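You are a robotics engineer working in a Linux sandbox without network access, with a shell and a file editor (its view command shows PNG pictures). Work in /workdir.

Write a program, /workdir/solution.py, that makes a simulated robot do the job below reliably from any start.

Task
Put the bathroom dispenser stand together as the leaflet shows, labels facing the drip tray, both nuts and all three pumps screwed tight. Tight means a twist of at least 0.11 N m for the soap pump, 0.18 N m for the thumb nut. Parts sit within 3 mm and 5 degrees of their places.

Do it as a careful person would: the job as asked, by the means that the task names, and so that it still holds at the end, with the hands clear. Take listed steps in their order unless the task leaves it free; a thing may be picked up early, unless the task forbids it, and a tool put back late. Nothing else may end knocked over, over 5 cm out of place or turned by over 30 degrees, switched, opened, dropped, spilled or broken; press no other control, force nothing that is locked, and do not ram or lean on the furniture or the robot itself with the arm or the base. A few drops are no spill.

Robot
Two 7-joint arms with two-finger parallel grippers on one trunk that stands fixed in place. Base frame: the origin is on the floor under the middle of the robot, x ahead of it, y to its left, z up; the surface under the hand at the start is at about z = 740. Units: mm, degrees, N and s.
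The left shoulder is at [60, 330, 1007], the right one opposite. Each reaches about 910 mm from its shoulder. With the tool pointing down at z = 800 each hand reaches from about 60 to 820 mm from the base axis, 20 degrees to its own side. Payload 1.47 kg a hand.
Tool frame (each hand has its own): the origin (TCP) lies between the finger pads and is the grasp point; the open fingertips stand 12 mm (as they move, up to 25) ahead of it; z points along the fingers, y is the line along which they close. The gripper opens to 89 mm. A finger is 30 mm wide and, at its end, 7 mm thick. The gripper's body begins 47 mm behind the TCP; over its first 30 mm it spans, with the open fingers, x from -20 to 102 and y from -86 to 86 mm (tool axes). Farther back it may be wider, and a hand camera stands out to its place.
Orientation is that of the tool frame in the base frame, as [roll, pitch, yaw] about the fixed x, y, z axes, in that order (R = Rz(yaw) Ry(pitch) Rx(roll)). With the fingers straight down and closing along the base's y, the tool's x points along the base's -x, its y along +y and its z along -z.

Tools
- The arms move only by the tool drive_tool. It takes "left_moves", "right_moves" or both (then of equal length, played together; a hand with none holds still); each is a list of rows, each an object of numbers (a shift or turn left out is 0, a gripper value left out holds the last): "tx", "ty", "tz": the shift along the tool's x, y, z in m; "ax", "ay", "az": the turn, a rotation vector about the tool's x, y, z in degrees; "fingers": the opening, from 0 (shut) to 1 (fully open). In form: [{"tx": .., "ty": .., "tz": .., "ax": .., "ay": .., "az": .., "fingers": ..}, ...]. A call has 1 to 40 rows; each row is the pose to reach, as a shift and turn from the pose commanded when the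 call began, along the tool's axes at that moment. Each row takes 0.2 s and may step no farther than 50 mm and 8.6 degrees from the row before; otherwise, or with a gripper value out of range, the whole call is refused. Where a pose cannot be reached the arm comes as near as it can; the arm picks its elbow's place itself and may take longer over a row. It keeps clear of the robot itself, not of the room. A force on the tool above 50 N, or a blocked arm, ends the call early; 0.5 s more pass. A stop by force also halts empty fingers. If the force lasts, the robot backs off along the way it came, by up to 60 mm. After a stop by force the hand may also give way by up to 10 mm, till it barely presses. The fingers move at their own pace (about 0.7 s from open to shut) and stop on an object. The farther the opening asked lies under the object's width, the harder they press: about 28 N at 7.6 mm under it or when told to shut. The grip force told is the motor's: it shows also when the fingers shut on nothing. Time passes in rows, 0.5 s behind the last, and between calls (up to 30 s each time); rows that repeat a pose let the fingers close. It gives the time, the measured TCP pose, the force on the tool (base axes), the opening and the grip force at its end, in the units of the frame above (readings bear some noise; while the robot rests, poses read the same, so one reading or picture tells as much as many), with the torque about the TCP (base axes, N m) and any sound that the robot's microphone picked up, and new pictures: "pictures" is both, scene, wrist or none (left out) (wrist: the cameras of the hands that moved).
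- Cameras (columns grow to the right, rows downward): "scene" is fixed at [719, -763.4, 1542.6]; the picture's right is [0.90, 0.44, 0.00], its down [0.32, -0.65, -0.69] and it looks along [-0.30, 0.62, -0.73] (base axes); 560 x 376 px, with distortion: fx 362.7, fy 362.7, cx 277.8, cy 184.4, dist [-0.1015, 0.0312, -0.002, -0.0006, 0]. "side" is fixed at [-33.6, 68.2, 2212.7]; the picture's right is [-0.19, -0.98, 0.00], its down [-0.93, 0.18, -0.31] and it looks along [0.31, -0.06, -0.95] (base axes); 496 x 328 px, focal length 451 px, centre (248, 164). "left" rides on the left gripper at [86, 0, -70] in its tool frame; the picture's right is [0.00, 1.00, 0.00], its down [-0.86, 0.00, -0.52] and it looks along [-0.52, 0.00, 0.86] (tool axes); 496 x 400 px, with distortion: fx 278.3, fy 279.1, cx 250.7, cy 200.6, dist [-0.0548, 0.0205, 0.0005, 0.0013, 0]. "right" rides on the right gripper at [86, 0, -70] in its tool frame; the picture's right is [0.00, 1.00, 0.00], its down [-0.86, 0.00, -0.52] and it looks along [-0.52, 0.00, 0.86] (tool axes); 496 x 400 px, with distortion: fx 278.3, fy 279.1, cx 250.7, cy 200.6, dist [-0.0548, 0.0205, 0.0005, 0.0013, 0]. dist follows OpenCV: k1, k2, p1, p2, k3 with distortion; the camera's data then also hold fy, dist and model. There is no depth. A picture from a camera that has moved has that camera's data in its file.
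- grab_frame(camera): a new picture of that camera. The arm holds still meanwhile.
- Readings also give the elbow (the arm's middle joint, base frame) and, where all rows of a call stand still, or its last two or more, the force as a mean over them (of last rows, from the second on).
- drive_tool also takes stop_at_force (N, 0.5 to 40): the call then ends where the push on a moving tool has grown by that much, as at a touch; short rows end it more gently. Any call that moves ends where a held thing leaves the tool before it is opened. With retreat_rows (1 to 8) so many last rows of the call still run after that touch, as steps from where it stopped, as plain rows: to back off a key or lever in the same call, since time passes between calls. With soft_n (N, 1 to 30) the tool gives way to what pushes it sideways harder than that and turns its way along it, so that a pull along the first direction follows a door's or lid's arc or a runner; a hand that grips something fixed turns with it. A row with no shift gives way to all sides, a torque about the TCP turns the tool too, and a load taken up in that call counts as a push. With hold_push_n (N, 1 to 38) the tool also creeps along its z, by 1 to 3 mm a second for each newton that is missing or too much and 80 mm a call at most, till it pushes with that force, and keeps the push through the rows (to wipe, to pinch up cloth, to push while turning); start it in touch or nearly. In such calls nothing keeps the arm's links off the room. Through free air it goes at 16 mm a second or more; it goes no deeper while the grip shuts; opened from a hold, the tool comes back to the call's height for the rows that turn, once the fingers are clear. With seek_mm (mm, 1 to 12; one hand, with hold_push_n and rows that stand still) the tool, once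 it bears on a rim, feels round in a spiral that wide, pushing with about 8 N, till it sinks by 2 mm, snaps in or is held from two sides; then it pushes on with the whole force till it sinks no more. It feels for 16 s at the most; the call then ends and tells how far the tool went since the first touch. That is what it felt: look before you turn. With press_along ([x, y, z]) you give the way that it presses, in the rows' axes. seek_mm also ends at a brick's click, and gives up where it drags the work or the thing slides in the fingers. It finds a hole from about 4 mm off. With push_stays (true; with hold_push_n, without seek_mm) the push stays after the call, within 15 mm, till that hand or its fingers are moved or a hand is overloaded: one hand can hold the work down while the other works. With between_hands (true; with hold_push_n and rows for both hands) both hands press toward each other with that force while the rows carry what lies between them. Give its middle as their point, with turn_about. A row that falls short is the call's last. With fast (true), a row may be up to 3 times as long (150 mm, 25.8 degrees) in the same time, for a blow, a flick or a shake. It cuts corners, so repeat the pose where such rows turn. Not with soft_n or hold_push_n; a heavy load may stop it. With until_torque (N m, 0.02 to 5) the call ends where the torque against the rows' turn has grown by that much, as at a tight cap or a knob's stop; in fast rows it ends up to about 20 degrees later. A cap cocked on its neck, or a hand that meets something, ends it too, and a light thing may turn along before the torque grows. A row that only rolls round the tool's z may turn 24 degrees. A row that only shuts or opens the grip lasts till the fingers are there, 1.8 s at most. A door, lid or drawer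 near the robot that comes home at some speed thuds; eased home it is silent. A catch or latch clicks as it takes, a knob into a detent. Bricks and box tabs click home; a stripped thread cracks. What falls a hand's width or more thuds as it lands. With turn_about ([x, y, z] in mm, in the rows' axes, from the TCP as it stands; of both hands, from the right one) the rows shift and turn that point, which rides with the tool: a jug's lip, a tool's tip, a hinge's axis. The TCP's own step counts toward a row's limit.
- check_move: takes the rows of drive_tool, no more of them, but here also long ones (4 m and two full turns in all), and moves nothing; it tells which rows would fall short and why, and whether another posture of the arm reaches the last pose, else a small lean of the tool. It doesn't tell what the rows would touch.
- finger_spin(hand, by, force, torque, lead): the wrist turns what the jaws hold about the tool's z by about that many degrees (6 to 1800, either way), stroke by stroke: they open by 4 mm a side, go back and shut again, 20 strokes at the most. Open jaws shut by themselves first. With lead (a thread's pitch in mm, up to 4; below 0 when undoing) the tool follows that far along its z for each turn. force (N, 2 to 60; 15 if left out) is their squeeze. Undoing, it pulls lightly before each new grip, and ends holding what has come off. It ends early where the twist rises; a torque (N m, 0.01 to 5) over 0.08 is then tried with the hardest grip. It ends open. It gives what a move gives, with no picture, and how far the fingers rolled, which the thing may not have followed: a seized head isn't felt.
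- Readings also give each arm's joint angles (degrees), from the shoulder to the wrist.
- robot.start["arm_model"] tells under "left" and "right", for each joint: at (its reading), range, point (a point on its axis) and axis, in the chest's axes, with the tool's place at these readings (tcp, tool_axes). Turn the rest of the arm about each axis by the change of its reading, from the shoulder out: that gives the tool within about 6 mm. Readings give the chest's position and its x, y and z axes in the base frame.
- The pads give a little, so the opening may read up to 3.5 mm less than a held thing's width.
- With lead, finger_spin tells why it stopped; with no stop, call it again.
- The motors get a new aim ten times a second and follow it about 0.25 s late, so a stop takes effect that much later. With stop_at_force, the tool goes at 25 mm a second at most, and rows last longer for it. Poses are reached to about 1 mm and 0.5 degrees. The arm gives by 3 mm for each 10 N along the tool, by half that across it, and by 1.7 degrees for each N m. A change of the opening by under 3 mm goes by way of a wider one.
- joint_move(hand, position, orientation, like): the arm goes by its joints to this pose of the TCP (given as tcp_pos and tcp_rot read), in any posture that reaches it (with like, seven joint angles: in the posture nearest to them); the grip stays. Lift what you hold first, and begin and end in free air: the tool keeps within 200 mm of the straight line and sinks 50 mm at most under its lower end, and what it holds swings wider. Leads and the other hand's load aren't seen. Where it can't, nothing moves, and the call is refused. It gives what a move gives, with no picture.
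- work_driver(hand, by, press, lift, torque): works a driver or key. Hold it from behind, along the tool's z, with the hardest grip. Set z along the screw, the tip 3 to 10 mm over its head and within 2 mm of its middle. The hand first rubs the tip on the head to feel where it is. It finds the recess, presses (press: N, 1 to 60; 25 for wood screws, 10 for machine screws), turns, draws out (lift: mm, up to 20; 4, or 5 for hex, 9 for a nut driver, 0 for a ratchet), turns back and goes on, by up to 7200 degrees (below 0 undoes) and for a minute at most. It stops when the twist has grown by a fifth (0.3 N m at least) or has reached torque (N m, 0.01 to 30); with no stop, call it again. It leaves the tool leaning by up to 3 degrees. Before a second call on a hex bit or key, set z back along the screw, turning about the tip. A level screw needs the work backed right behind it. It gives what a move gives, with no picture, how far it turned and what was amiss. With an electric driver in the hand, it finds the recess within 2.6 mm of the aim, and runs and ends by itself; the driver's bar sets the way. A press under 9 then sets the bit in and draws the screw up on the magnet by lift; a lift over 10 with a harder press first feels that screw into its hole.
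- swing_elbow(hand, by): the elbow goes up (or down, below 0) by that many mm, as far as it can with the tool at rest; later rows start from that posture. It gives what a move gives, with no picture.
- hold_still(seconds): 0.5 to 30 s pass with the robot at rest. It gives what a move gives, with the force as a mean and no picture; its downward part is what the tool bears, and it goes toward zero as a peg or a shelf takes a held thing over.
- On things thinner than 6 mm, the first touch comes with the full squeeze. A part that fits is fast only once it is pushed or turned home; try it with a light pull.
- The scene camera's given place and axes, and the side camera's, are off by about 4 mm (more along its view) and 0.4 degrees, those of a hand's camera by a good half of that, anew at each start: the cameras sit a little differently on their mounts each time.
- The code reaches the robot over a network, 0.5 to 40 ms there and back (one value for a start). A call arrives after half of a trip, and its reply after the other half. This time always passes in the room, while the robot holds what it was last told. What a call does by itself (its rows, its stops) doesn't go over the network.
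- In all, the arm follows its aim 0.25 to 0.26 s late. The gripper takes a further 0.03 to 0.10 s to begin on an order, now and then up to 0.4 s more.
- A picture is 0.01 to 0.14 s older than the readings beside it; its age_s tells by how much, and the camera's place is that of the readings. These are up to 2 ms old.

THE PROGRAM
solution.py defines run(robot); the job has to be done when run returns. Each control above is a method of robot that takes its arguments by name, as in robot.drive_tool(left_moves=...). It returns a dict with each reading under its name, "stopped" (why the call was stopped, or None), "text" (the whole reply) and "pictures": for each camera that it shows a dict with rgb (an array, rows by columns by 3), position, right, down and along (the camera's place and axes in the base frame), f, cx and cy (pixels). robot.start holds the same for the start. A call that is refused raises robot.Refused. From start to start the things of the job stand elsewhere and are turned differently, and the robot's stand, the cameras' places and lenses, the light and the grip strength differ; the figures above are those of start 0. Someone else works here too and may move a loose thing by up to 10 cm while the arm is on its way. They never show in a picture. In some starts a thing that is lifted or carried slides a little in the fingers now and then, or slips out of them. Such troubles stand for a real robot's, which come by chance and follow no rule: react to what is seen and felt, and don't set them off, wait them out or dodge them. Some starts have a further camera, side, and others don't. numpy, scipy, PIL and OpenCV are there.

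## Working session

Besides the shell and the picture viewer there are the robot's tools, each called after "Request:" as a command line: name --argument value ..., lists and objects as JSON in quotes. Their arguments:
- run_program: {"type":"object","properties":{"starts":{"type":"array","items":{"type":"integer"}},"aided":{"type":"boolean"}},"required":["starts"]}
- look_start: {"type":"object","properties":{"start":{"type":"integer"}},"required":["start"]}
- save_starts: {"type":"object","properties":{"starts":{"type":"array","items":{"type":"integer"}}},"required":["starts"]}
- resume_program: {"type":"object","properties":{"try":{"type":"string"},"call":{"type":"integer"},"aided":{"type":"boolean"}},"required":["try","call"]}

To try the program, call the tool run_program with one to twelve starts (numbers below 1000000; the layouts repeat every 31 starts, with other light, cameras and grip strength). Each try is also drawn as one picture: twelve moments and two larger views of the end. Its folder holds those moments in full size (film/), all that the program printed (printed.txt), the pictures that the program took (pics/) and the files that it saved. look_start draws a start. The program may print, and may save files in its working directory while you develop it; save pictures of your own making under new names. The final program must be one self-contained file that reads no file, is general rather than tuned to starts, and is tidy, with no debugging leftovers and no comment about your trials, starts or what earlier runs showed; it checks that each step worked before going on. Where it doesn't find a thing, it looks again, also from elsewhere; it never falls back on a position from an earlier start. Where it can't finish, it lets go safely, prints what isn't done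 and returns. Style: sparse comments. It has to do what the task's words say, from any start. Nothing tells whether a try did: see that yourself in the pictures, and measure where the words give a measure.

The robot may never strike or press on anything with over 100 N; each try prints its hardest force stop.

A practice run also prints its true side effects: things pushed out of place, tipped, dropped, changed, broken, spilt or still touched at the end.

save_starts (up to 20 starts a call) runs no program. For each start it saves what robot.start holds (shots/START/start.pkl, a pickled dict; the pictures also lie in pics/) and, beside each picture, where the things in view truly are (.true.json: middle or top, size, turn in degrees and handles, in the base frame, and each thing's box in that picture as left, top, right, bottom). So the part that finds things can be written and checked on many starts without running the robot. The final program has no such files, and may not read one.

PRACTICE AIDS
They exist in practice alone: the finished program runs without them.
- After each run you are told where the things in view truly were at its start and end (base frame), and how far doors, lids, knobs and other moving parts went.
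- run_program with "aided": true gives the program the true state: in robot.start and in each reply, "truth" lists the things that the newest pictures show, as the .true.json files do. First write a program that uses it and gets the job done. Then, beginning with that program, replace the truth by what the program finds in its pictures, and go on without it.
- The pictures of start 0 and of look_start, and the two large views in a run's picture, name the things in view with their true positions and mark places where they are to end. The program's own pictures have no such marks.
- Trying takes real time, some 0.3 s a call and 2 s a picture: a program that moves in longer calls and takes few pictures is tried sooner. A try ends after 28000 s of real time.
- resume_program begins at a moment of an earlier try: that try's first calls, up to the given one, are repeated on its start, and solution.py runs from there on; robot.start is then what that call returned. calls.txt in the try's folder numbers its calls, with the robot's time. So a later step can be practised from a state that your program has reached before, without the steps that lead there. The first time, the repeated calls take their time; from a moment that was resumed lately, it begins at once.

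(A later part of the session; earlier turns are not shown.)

View /workdir/view/show.png

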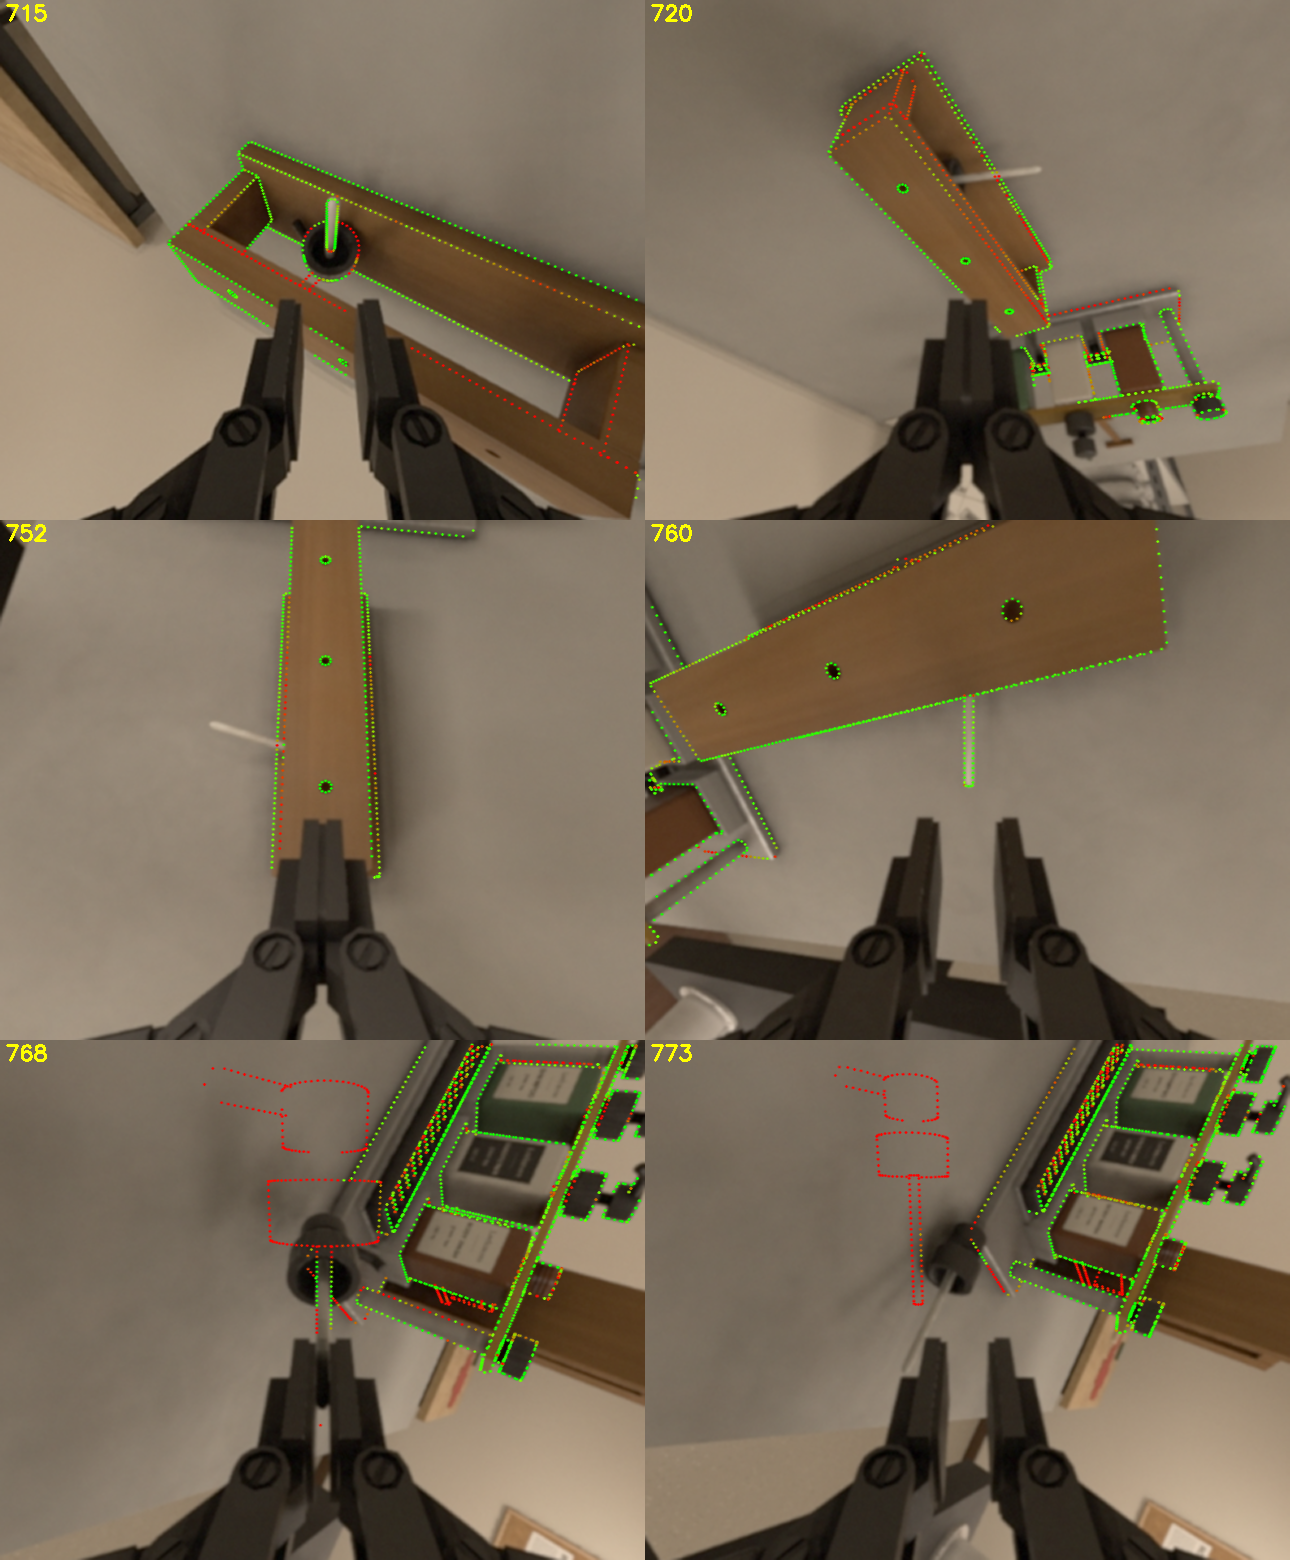

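```bash
cd /workdir; cat src/p6_cell.py; cat src/p4_arm.py
```

```text
# ---------------------------------------------------------------- moving about and finding things

SURVEY = ((440, 130), (700, 130), (700, 430), (440, 440))
WHOLE_TABLE = ((230, 1000), (-720, 720))


class Cell:
    """The arms, and what is known of the things. A thing without a pose has not been found."""

    def __init__(self, robot):
        state = dict(robot.start)
        self.arms = [Arm(robot, state, side) for side in ("right", "left")]
        self.busy, self.surveyed, self.holder_home = None, False, None
        self.stand, self.tray, self.bar, self.holder = Stand(), Tray(), Bar(), Holder()
        self.bottles = [Bottle("shampoo", "green"), Bottle("conditioner", "cream"), Bottle("body wash", "brown")]
        self.nuts, self.pumps = [Nut() for _ in POSTS], [Pump() for _ in SOCKETS]
        self.parts = [self.bar, self.tray, *self.bottles, *self.pumps, *self.nuts]
        self.leaflet, self.rest = Leaflet(), Rest()
        self.things = [self.leaflet, self.holder, self.rest, self.stand, *self.parts]
        self.area = np.array([(440.0, 800.0), (-450.0, 450.0)])

    @property
    def held(self):
        return self.busy and self.busy.held

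    @property
    def floor(self):
        """The height that the hands keep above, for the sake of tall things that have not been found."""
        return TABLE + BOTTLE_TOP * any(thing.pose is None for thing in (self.stand, *self.bottles))

    def known(self, *but):
        return [thing for thing in self.things if thing.pose is not None and thing not in but]

    def parking(self, arm):
        return arm.chain.solve(upright(300, 560 * arm.outward, 180 + 40 * arm.outward, 1150) @ DOWN)[0]

    def park(self):
        if self.busy:
            arm = self.busy
            self.go(arm, self.parking(arm), 0)
            self.busy = None
            if np.abs(arm.joints - self.parking(arm)).max() > 40:
                arm.jump(self.parking(arm))

    def go(self, arm, joints, opening=None):
        """Brings one arm to a posture, with the other out of its way."""
        if self.busy is not arm:
            self.park()
            self.busy = arm
        things = self.known(arm.held)
        if opening is not None and hand_gap(arm.pose, opening, things) > 5:
            arm.asked = opening
        for _ in range(3):
            arm.raise_elbow()
            way = route(arm, joints, things, self.floor)
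            if way is None:
                arm.slide(25 * (UP - arm.pose[:3, 2]), stop_at_force=6)
                continue
            stopped = arm.travel(*way)
            if stopped != FELL_SHORT:
                break
        if way is None:
            raise Trouble(f"the {arm.side} arm has no free way")
        if stopped:
            raise Trouble(f"the {arm.side} arm was stopped on its way")
        if opening not in (None, arm.asked):
            arm.grip(opening)

    def look(self):
        return self.busy.look(self.area[0, 0])

    def look_at(self, point, distance, ways, arms=None, but=None):
        """A view of the point from the handiest of these directions."""
        if not len(ways):
            return None
        options, things = [], self.known()
        poses = np.vstack([camera_poses(point, distance * part, ways) for part in (1, 1.25)])
        eyes = placed(poses, CAMERA[None, :3, 3])[:, 0]
        marks = point + 15 * np.r_[circle(6), [UP]]
        hidden = [np.any([marks[:, 2] < 0] + [t.hides(eye, marks) for t in things if t is not but], 0) for eye in eyes]
        cramped = hand_gap(poses, 0, things, table=self.floor) < 22
        costs = 6 * np.mean(hidden, 1) + norm(eyes - point) / distance * 3 + 99 * cramped
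        for arm in arms or self.arms:
            joints = arm.chain.solve(poses)
            total = costs + strain(joints) + 2 * way_length(joints, arm.joints) + 2 * (arm is not self.busy)
            options += [(cost, arm, posture) for cost, posture in zip(total, joints) if cost < 99]
        for _, arm, joints in sorted(options, key=lambda option: option[0])[:12]:
            if route(arm, joints, things, self.floor) is not None:
                self.go(arm, joints, 0)
                return self.look()
        return None

    def look_round(self, point, distance, count, ways, views=(), **choices):
        """Views of the point from several of these directions, as far as they can be had."""
        views = list(views)
        while len(views) < count:
            for view in views:
                ways = ways[unit(ways[:, :2]) @ unit((view.eye - point)[:2]) < 0.4]
            view = self.look_at(point, distance, ways, **choices)
            if view is None:
                break
            views.append(view)
        return views

    def survey(self):
        views, camera = [], frame(aimed(-UP, (0, -1, 0)))
        for arm in self.arms:
            for x, y in SURVEY:
                joints = arm.chain.solve(shift(x, y * arm.outward, TABLE + 425) @ camera @ inverse(CAMERA))[0]
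                self.go(arm, joints, 0)
                views.append(self.look())
        return views

    def spot(self, thing, views, region, finder=search, part=1.0):
        """Searches the views for a thing; gives how sure the find is, from 1 on for good, or 0 if below this part."""
        sureness = finder(thing, views, self.known(thing, *thing.riders), region) / thing.sure if views else 0
        thing.pose, thing.views = (thing.pose, list(views)) if sureness > part else (None, [])
        thing.label_found = False
        return sureness * (sureness > part)

    def around(self, point, reach, beyond):
        """The region about a point, as far as it is on the table."""
        limits = self.area + [-beyond, beyond]
        return np.clip(point[:2, None] + [-reach, reach], limits[:, :1], limits[:, 1:])

    def inspect(self, thing, point, reach):
        """Searches round a point from several sides, and again round a find that is doubtful or far from it."""
        for distance in (270, 220):
            point, thing.pose = np.r_[self.around(point, 0, 60)[:, 0], min(point[2], TABLE + 60)], None
            views = self.look_round(point, distance, 4, directions(75, 55))
            sureness = self.spot(thing, views, self.around(point, reach, 110), search_fallen if thing.loose else search, 0.6)
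            if not sureness or sureness > 1 and norm((thing.middle - point)[:2]) < 90:
                break
            point, reach = thing.middle, 60
        if sureness < 1:
            thing.pose = None
        return sureness >= 1

    def hunt(self, thing, anywhere=True):
        """Looks for a thing: where it was last, over the whole table, then round whatever could hide it."""
        thing.lose()
        last, thing.lost_at = thing.lost_at, None
        if last is not None and self.inspect(thing, last, 200):
            return
        if anywhere and self.spot(thing, self.survey(), WHOLE_TABLE, part=0.7) and self.inspect(thing, thing.middle, 60):
            return
        for cover in [self.holder, self.stand, *self.pumps, self.tray, self.bar]:
            if cover.pose is not None and cover is not thing and not cover.fitted:
                spot = np.r_[cover.middle[:2], TABLE + 30]
                views = self.look_round(spot, 260, 4, directions(60, 45), but=cover)
                region = self.around(spot, 60 + norm(cover.bounds.half), 50)
                if any(self.spot(thing, some, region) for some in (views, *itertools.combinations(views, 2))):
                    return
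                if thing.loose and self.spot(thing, views, region, search_fallen):
                    return
        raise Trouble(f"the {thing.name} is nowhere to be seen")

    def confirm(self, thing, view):
        """Refines a thing's pose with a new view; False if that doesn't show it there."""
        before, things = thing.pose, self.known()
        earlier = [v for v in thing.views if v.sees(thing.corners, ()).any()][-4:] if not thing.flat else []
        settle(thing, earlier + [view], things)
        if support(thing, [view], things) < 0.7 * thing.sure:
            thing.pose = before
            return False
        thing.views = thing.views[-8:] + [view]
        if norm(rotation_between(before, thing.pose)) > 25:
            thing.label_found = False
        return True

    def check(self, thing, view):
        """Makes sure of a thing and its loose neighbours; False if it took further looking."""
        lost = [] if self.confirm(thing, view) else [thing]
        for other in self.known(thing):
            near = (other.loose and not other.fitted or other is self.holder) and other.distance(thing.corners).min() < 70
            if near and view.sees(other.corners, self.known(other)).mean() > 0.7 and not self.confirm(other, view):
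                lost.append(other)
        for other in lost:
            self.hunt(other)
        return not lost

    def check_stand(self, view):
        """A single view can't place the stand well, but it can tell that the stand has been moved."""
        pose, things = self.stand.pose, self.known()
        fit(self.stand, [view], things, freedom((1.5, 1.5, 0), (0, 0, 0.5)), (2, 1))
        shares = edge_shares(self.stand, [view], things)
        self.stand.pose = pose
        if (shares.sum() + 15) / (len(shares) + 30) < 0.26:
            raise Trouble("the stand is not where it was")

    def measure_stand(self):
        """Places the stand anew, and gives the views of it."""
        stand = self.stand
        for _ in range(3):
            if stand.pose is None:
                self.hunt(stand)
            before, views = stand.pose, self.look_round(stand.middle - 35 * UP, 250, 4, directions(70, 50), but=stand)
            if views and fit(stand, views, self.known(), FLAT, (8, 4, 2, 1.2, 0.8)) > 0.36:
                return views
            if not self.spot(stand, views, self.around(before[:3, 3], 150, 50)):
                stand.lose(before[:3, 3])
        raise Trouble("the stand doesn't show well")

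    def read_label(self, bottle):
        ways = directions(55, 40)
        for _ in range(5):
            faces = find_label(bottle, self.known())
            if bottle.label_found:
                return
            view = self.look_at(bottle.middle, 230, ways[np.max(ways @ faces.T, 1) > 0.45], but=bottle)
            if view is None:
                return
            ways = ways[ways @ unit(view.eye - bottle.middle) < 0.97]
            if bottle.fitted:
                bottle.views.append(view)
            else:
                self.check(bottle, view)

    def get_bearings(self):
        """Finds the things, and the errors in the mounts of the hand cameras."""
        self.park()
        for arm in self.arms:
            arm.jump(self.parking(arm))
        views = self.survey()
        self.spot(self.leaflet, views, ((600, 1000), WHOLE_TABLE[1]))
        for thing in (self.holder, self.bar, self.tray, self.stand, *self.bottles):
            self.spot(thing, views, WHOLE_TABLE)
        if self.bar.pose is not None and self.bar.pose[2, 3] > TABLE + 5:
            self.rest.pose = self.bar.pose @ shift(z=TABLE - self.bar.pose[2, 3])
        if self.stand.pose is None:
            self.hunt(self.stand)
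        calibrate(self.known(self.leaflet, self.rest), views, self.known(), views[::len(SURVEY)])
        for thing in self.pumps + self.nuts:
            self.spot(thing, views, WHOLE_TABLE)
        self.area = np.transpose([f(np.vstack([t.corners for t in self.known(self.leaflet)])[:, :2], 0)
                                  for f in (np.min, np.max)])
        close = [view for arm in self.arms[::-1]
                 for view in self.look_round(self.stand.middle - 35 * UP, 240, 3, directions(70, 50), arms=[arm], but=self.stand)]
        flat = [t for t in self.known(self.leaflet, self.rest) if not isinstance(t, Pump)]
        calibrate(flat, views + close, self.known(), close, (4, 2, 1.2, 0.8, 0.8))
        for thing in self.known():
            thing.views += close
        self.surveyed, self.holder_home = True, None if self.holder.pose is None else self.holder.middle
        for thing in self.parts:
            if thing.pose is None:
                with contextlib.suppress(Trouble):
                    self.hunt(thing, anywhere=False)


# ---------------------------------------------------------------- arms

FELL_SHORT = "the hand fell short"


def about(axis, point, angles):
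    """Poses that turn about a line, one for each angle."""
    poses = np.tile(np.eye(4), (len(angles), 1, 1))
    poses[:, :3, :3] = Rotation.from_rotvec(np.outer(angles, axis), degrees=True).as_matrix()
    poses[:, :3, 3] = point - poses[:, :3, :3] @ point
    return poses


def signed_angle(a, b, axis):
    return np.degrees(np.arctan2(np.sum(np.cross(a, b) * axis, -1), np.sum(a * b, -1)))


class Chain:
    """An arm's kinematics. Its postures keep the elbow up, in the plane of shoulder and wrist."""

    def __init__(self, model, chest):
        self.limits = np.array(model["range"], float)
        self.axes, self.points = unit(model["axis"]) @ chest[:3, :3].T, apply(chest, model["point"])
        self.tool = chest @ frame(aimed(model["tool_axes"][2], model["tool_axes"][0]), model["tcp"])
        links = self.links(-np.array([model["at"]]))[0]
        self.axes = np.einsum("kij,kj->ki", links[:, :3, :3], self.axes)
        self.points = np.einsum("kij,kj->ki", links[:, :3, :3], self.points) + links[:, :3, 3]
        self.tool, self.shoulder = links[6] @ self.tool, self.points[1]

    def links(self, joints):
        steps = [about(*joint) for joint in zip(self.axes, self.points, np.transpose(joints))]
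        return np.stack(list(itertools.accumulate(steps, np.matmul)), 1)

    def forward(self, joints):
        return self.links(joints)[:, 6] @ self.tool

    def reaching(self, wrist):
        """Azimuth, upper arm's rise and forearm's rise that bring the wrist here, and the reach left over."""
        upper, fore = (d[0] + 1j * d[2] for d in (self.points[3] - self.shoulder, self.points[5] - self.points[3]))
        d = wrist - self.shoulder
        span = norm(d[..., :2]) + 1j * d[..., 2]
        cosine = (abs(upper) ** 2 + abs(span) ** 2 - abs(fore) ** 2) / (2 * abs(upper) * abs(span))
        elbow = abs(upper) * np.exp(1j * (np.angle(span) + np.arccos(np.clip(cosine, -1, 1))))
        spare = abs(upper) + abs(fore) - abs(span)
        return np.arctan2(d[..., 1], d[..., 0]), np.angle(elbow / upper), np.angle((span - elbow) / fore), spare

    def solve(self, poses, near=None, spare=6):
        """Joint angles for each pose; NaN where it is out of reach."""
        def wrist(moves):
            point = moves[..., :3, :3] @ self.points[5] + moves[..., :3, 3]
            azimuth, upper, fore, left = self.reaching(point)
            rise = fore + np.arctan2(self.axes[4, 2], self.axes[4, 0])
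            forearm = np.stack([np.cos(rise) * np.cos(azimuth), np.cos(rise) * np.sin(azimuth), np.sin(rise)], -1)
            return azimuth, upper, fore, left, forearm, moves[..., :3, :3] @ self.axes[5]

        moves = np.reshape(poses, (-1, 4, 4)) @ inverse(self.tool)
        rolls = np.linspace(*self.limits[6] + [4, -4], 58)
        *_, forearm, hinge = wrist(moves[:, None] @ about(self.axes[6], self.points[6], -rolls))
        skew = np.sum(forearm * hinge, -1)
        rows, cols = np.nonzero(skew[:, :-1] * skew[:, 1:] < 0)
        result = np.full((len(moves), 7), np.nan)
        if not len(rows):
            return result
        roll = rolls[cols] + (rolls[1] - rolls[0]) * skew[rows, cols] / (skew[rows, cols] - skew[rows, cols + 1])
        azimuth, upper, fore, left, forearm, hinge = wrist(moves[rows] @ about(self.axes[6], self.points[6], -roll))
        level = np.c_[-np.sin(azimuth), np.cos(azimuth), 0 * azimuth] * self.axes[5, 1]
        ahead = moves[rows, :3, :3] @ self.axes[6]
        joints = np.c_[np.degrees(azimuth) * self.axes[0, 2], -np.degrees(upper) * self.axes[1, 1], 0 * roll,
                       np.degrees(upper - fore) * self.axes[3, 1], signed_angle(level, hinge, forearm),
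                       signed_angle(forearm * (self.axes[4] @ self.axes[6]), ahead, hinge), roll]
        joints[:, 3] = (joints[:, 3] + 90) % 360 - 90
        good = (left > spare) & np.all((joints > self.limits[:, 0] + 4) & (joints < self.limits[:, 1] - 4), 1)
        if near is None:
            cost = np.abs(joints[:, 4])
        else:
            cost = np.abs(joints - np.broadcast_to(near, result.shape)[rows]).max(1)
        order = np.argsort(-cost[good])
        result[rows[good][order]] = joints[good][order]
        return result


class Arm:
    """One arm's readings and moves. Its aim is the pose last commanded."""

    def __init__(self, robot, state, side):
        self.robot, self.state, self.side = robot, state, side
        self.outward = 1 if side == "left" else -1
        chest = frame(np.transpose(state["chest axes"]), state["chest position"])
        self.chain = Chain(state["arm_model"][side], chest)
        self.mount, self.aim, self.asked, self.held = np.zeros(6), self.pose, self.opening, None

    def reading(self, name):
        return np.array(self.state[f"{self.side}_{name}"], float)

    @property
    def pose(self):
        return frame(Rotation.from_euler("xyz", self.reading("tcp_rot"), degrees=True).as_matrix(),
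                     self.reading("tcp_pos"))

    @property
    def joints(self):
        return self.reading("joint angles")

    @property
    def posture(self):
        """The joint angles that the chain gives for the aim."""
        joints = self.chain.solve(self.aim, self.joints, spare=0)[0]
        return joints if np.abs(joints - self.joints).max() < 90 else self.joints

    @property
    def opening(self):
        return float(self.reading("grip_width"))

    @property
    def empty(self):
        return self.opening < 2

    @property
    def wound(self):
        """The last joint's angle, counted clockwise as seen from behind the hand."""
        return self.joints[6] * np.sign(self.chain.axes[6] @ self.chain.tool[:3, 2])

    def call(self, name, **arguments):
        try:
            reply = getattr(self.robot, name)(**arguments)
        except self.robot.Refused as refusal:
            raise Trouble(f"the {self.side} arm refused {name}: {refusal}") from refusal
        self.state.update(reply)
        return reply

    def look(self, table_from):
        picture = self.call("grab_frame", camera=self.side)["pictures"][self.side]
        return View(picture, self.mount, self.pose, self.opening, table_from)

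    def send(self, twists, **options):
        rows = [dict(zip(("tx", "ty", "tz", "ax", "ay", "az"), (twist / np.repeat([1000, 1], 3)).tolist()),
                     fingers=float(np.clip(self.asked / OPEN, 0, 1))) for twist in np.array(twists, float)]
        return self.call("drive_tool", **{f"{self.side}_moves": rows}, **options)["stopped"]

    @property
    def lag(self):
        """How far the hand is from its aim, beyond what the force on it explains."""
        return norm((self.aim - self.pose)[:3, 3]) - 0.3 * norm(self.reading("ft_force"))

    def drive(self, twists, **options):
        """Sends rows of shift and turn from the aim; gives the reason if it was stopped."""
        stopped = self.send(twists, **options)
        self.aim = self.aim @ shift(*twists[-1][:3]) @ turn(*twists[-1][3:])
        if not stopped and "hold_push_n" not in options and self.lag > 4:
            stopped = self.send([np.zeros(6)])
        if not stopped and "hold_push_n" not in options:
            stopped = FELL_SHORT if self.lag > 15 or norm(rotation_between(self.aim, self.pose)) > 8 else None
        if stopped or "hold_push_n" in options or self.lag > 4:
            self.aim = self.pose
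        if self.held and self.empty:
            raise Trouble(f"the {self.held.name} slipped out")
        return stopped

    def follow(self, poses, **options):
        for first in range(0, len(poses), 40):
            steps = [inverse(self.aim) @ pose for pose in poses[first:first + 40]]
            stopped = self.drive([np.r_[step[:3, 3], rotation_between(np.eye(4), step)] for step in steps], **options)
            if stopped:
                return stopped
        return None

    def line(self, goal, step=25, **options):
        far, angle = norm(goal[:3, 3] - self.aim[:3, 3]), norm(rotation_between(self.aim, goal))
        count = int(max(far / step, angle / min(8, step))) + 1
        return self.follow([blend(self.aim, goal, (i + 1) / count) for i in range(count)], **options)

    def slide(self, way, **options):
        return self.line(shift(*way) @ self.aim, **options)

    def line_up(self, goal, within=0.6, angle=0.4, **options):
        """Corrects what the readings show to be left of the way to the goal. Small moves overshoot."""
        for attempt in range(5):
            offset, askew = (goal - self.pose)[:3, 3], rotation_between(self.pose, goal)
            askew *= norm(askew) > angle and attempt < 2
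            if norm(offset * [1, 1, 0.3]) < within and not askew.any():
                break
            offset *= np.interp(norm(offset), (1.5, 3), (0.7, 1))
            stopped = self.line(nudged(self.aim, np.r_[offset, askew]), **options)
            if stopped or norm(self.reading("ft_force")[:2]) > 4:
                return stopped
        return None

    def raise_elbow(self):
        if abs(self.joints[2]) > 35:
            self.call("swing_elbow", hand=self.side, by=300)

    def travel(self, path, room):
        """Drives the tool along the poses that these postures give, slowly where there is little room."""
        poses = self.chain.forward(path)
        turns = Rotation.from_matrix(poses[1:, :3, :3] @ np.swapaxes(poses[:-1, :3, :3], 1, 2)).magnitude()
        rows = np.max([norm(np.diff(poses[:, :3, 3], axis=0)) / 47, np.degrees(turns) / 8.1,
                       np.abs(np.diff(path, axis=0)).max(1) / 11], 0)
        room = ndimage.minimum_filter1d(np.r_[10, room[1:-1], 10], 7)
        done = np.r_[0, np.cumsum(rows * np.interp(room[1:], (8, 30), (2.2, 1)) + 1e-6)]
        marks = np.linspace(0, done[-1], int(done[-1]) + 2)[1:]
        return self.follow(self.chain.forward(np.transpose([np.interp(marks, done, angles) for angles in path.T])))

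    def roll(self, angle, step=23.5, **options):
        count = int(abs(angle) / step) + 1
        return self.drive([(0, 0, 0, 0, 0, angle * (i + 1) / count) for i in range(count)], **options)

    def grip(self, opening):
        self.asked = opening
        self.drive([np.zeros(6)])
        return self.opening

    def jump(self, joints):
        goal = self.chain.forward(joints[None])[0]
        angles = Rotation.from_matrix(goal[:3, :3]).as_euler("xyz", degrees=True)
        stopped = self.call("joint_move", hand=self.side, position=goal[:3, 3].tolist(),
                            orientation=angles.tolist(), like=joints.tolist())["stopped"]
        self.aim = self.pose if stopped else goal
        return stopped
```

```bash
cd /workdir; grep -n "soap pump" view/ov.txt | head -5; wc -l view/ov.txt; head -20 view/ov.txt | cut -c1-200
```

```text
10:    soap pump [386.0, -110.0, 758.0] [32.0, 52.0, 101.0] -139.0 102 [726.0, 791.0]
11:    soap pump [451.0, -365.0, 752.0] [32.0, 52.0, 101.0] -16.0 90 [728.0, 777.0]
12:    soap pump [692.0, -329.0, 758.0] [32.0, 52.0, 101.0] -159.0 102 [726.0, 791.0]
23:    soap pump [501.0, -267.0, 752.0] [32.0, 52.0, 101.0] 26.0 90 [728.0, 777.0]
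24:    soap pump [505.0, -120.0, 754.0] [32.0, 52.0, 101.0] -63.0 80 [715.0, 793.0]
401 view/ov.txt
0 ['scene', 'right', 'left', 'side'] [383.3, 80.9, 1105.1] [376.2, -268.9, 1071.0] [-0.1, 0.0, 1007.0]
    bar rest [442.0, 298.0, 747.0] [192.0, 60.0, 14.0] -71.0 0 [740.0, 754.0]
    body wash bottle [322.0, 4.0, 798.0] [44.0, 44.0, 117.0] 33.0 0 [740.0, 857.0]
    conditioner bottle [325.0, 187.0, 798.0] [44.0, 44.0, 117.0] 67.0 0 [740.0, 857.0]
    dispenser stand [570.0, -117.0, 803.0] [284.0, 112.0, 126.0] -164.0 0 [740.0, 866.0]
    drip tray [405.0, -347.0, 748.0] [180.0, 34.0, 16.0] -100.0 0 [740.0, 756.0]
    lock bar [442.0, 298.0, 757.0] [280.0, 38.0, 6.0] -71.0 0 [754.0, 760.0]
    pump holder [532.0, -360.0, 779.0] [230.0, 70.0, 78.0] -90.0 0 [740.0, 818.0]
    shampoo bottle [448.0, 69.0, 798.0] [44.0, 44.0, 117.0] 142.0 0 [740.0, 857.0]
    soap pump [386.0, -110.0, 758.0] [32.0, 52.0, 101.0] -139.0 102 [726.0, 791.0]
    soap pump [451.0, -365.0, 752.0] [32.0, 52.0, 101.0] -16.0 90 [728.0, 777.0]
    soap pump [692.0, -329.0, 758.0] [32.0, 52.0, 101.0] -159.0 102 [726.0, 791.0]
    thumb nut [389.0, -489.0, 749.0] [27.0, 27.0, 18.0] -35.0 0 [740.0, 758.0]
    thumb nut [746.0, -365.0, 749.0] [27.0, 27.0, 18.0] 141.0 0 [740.0, 758.0]
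1 ['scene', 'right', 'left', 'side'] [351.4, 172.4, 1105.0] [446.9, -200.0, 1068.2] [0.1, -0.0, 1007.0]
    body wash bottle [550.0, 490.0, 798.0] [44.0, 44.0, 117.0] 172.0 0 [740.0, 857.0]
    conditioner bottle [699.0, 199.0, 798.0] [44.0, 44.0, 117.0] -147.0 0 [740.0, 857.0]
    dispenser stand [722.0, 34.0, 803.0] [284.0, 112.0, 126.0] 163.0 0 [740.0, 866.0]
    drip tray [536.0, -177.0, 748.0] [180.0, 34.0, 16.0] -91.0 0 [740.0, 756.0]
    lock bar [758.0, 431.0, 757.0] [280.0, 38.0, 6.0] -112.0 0 [754.0, 760.0]
```

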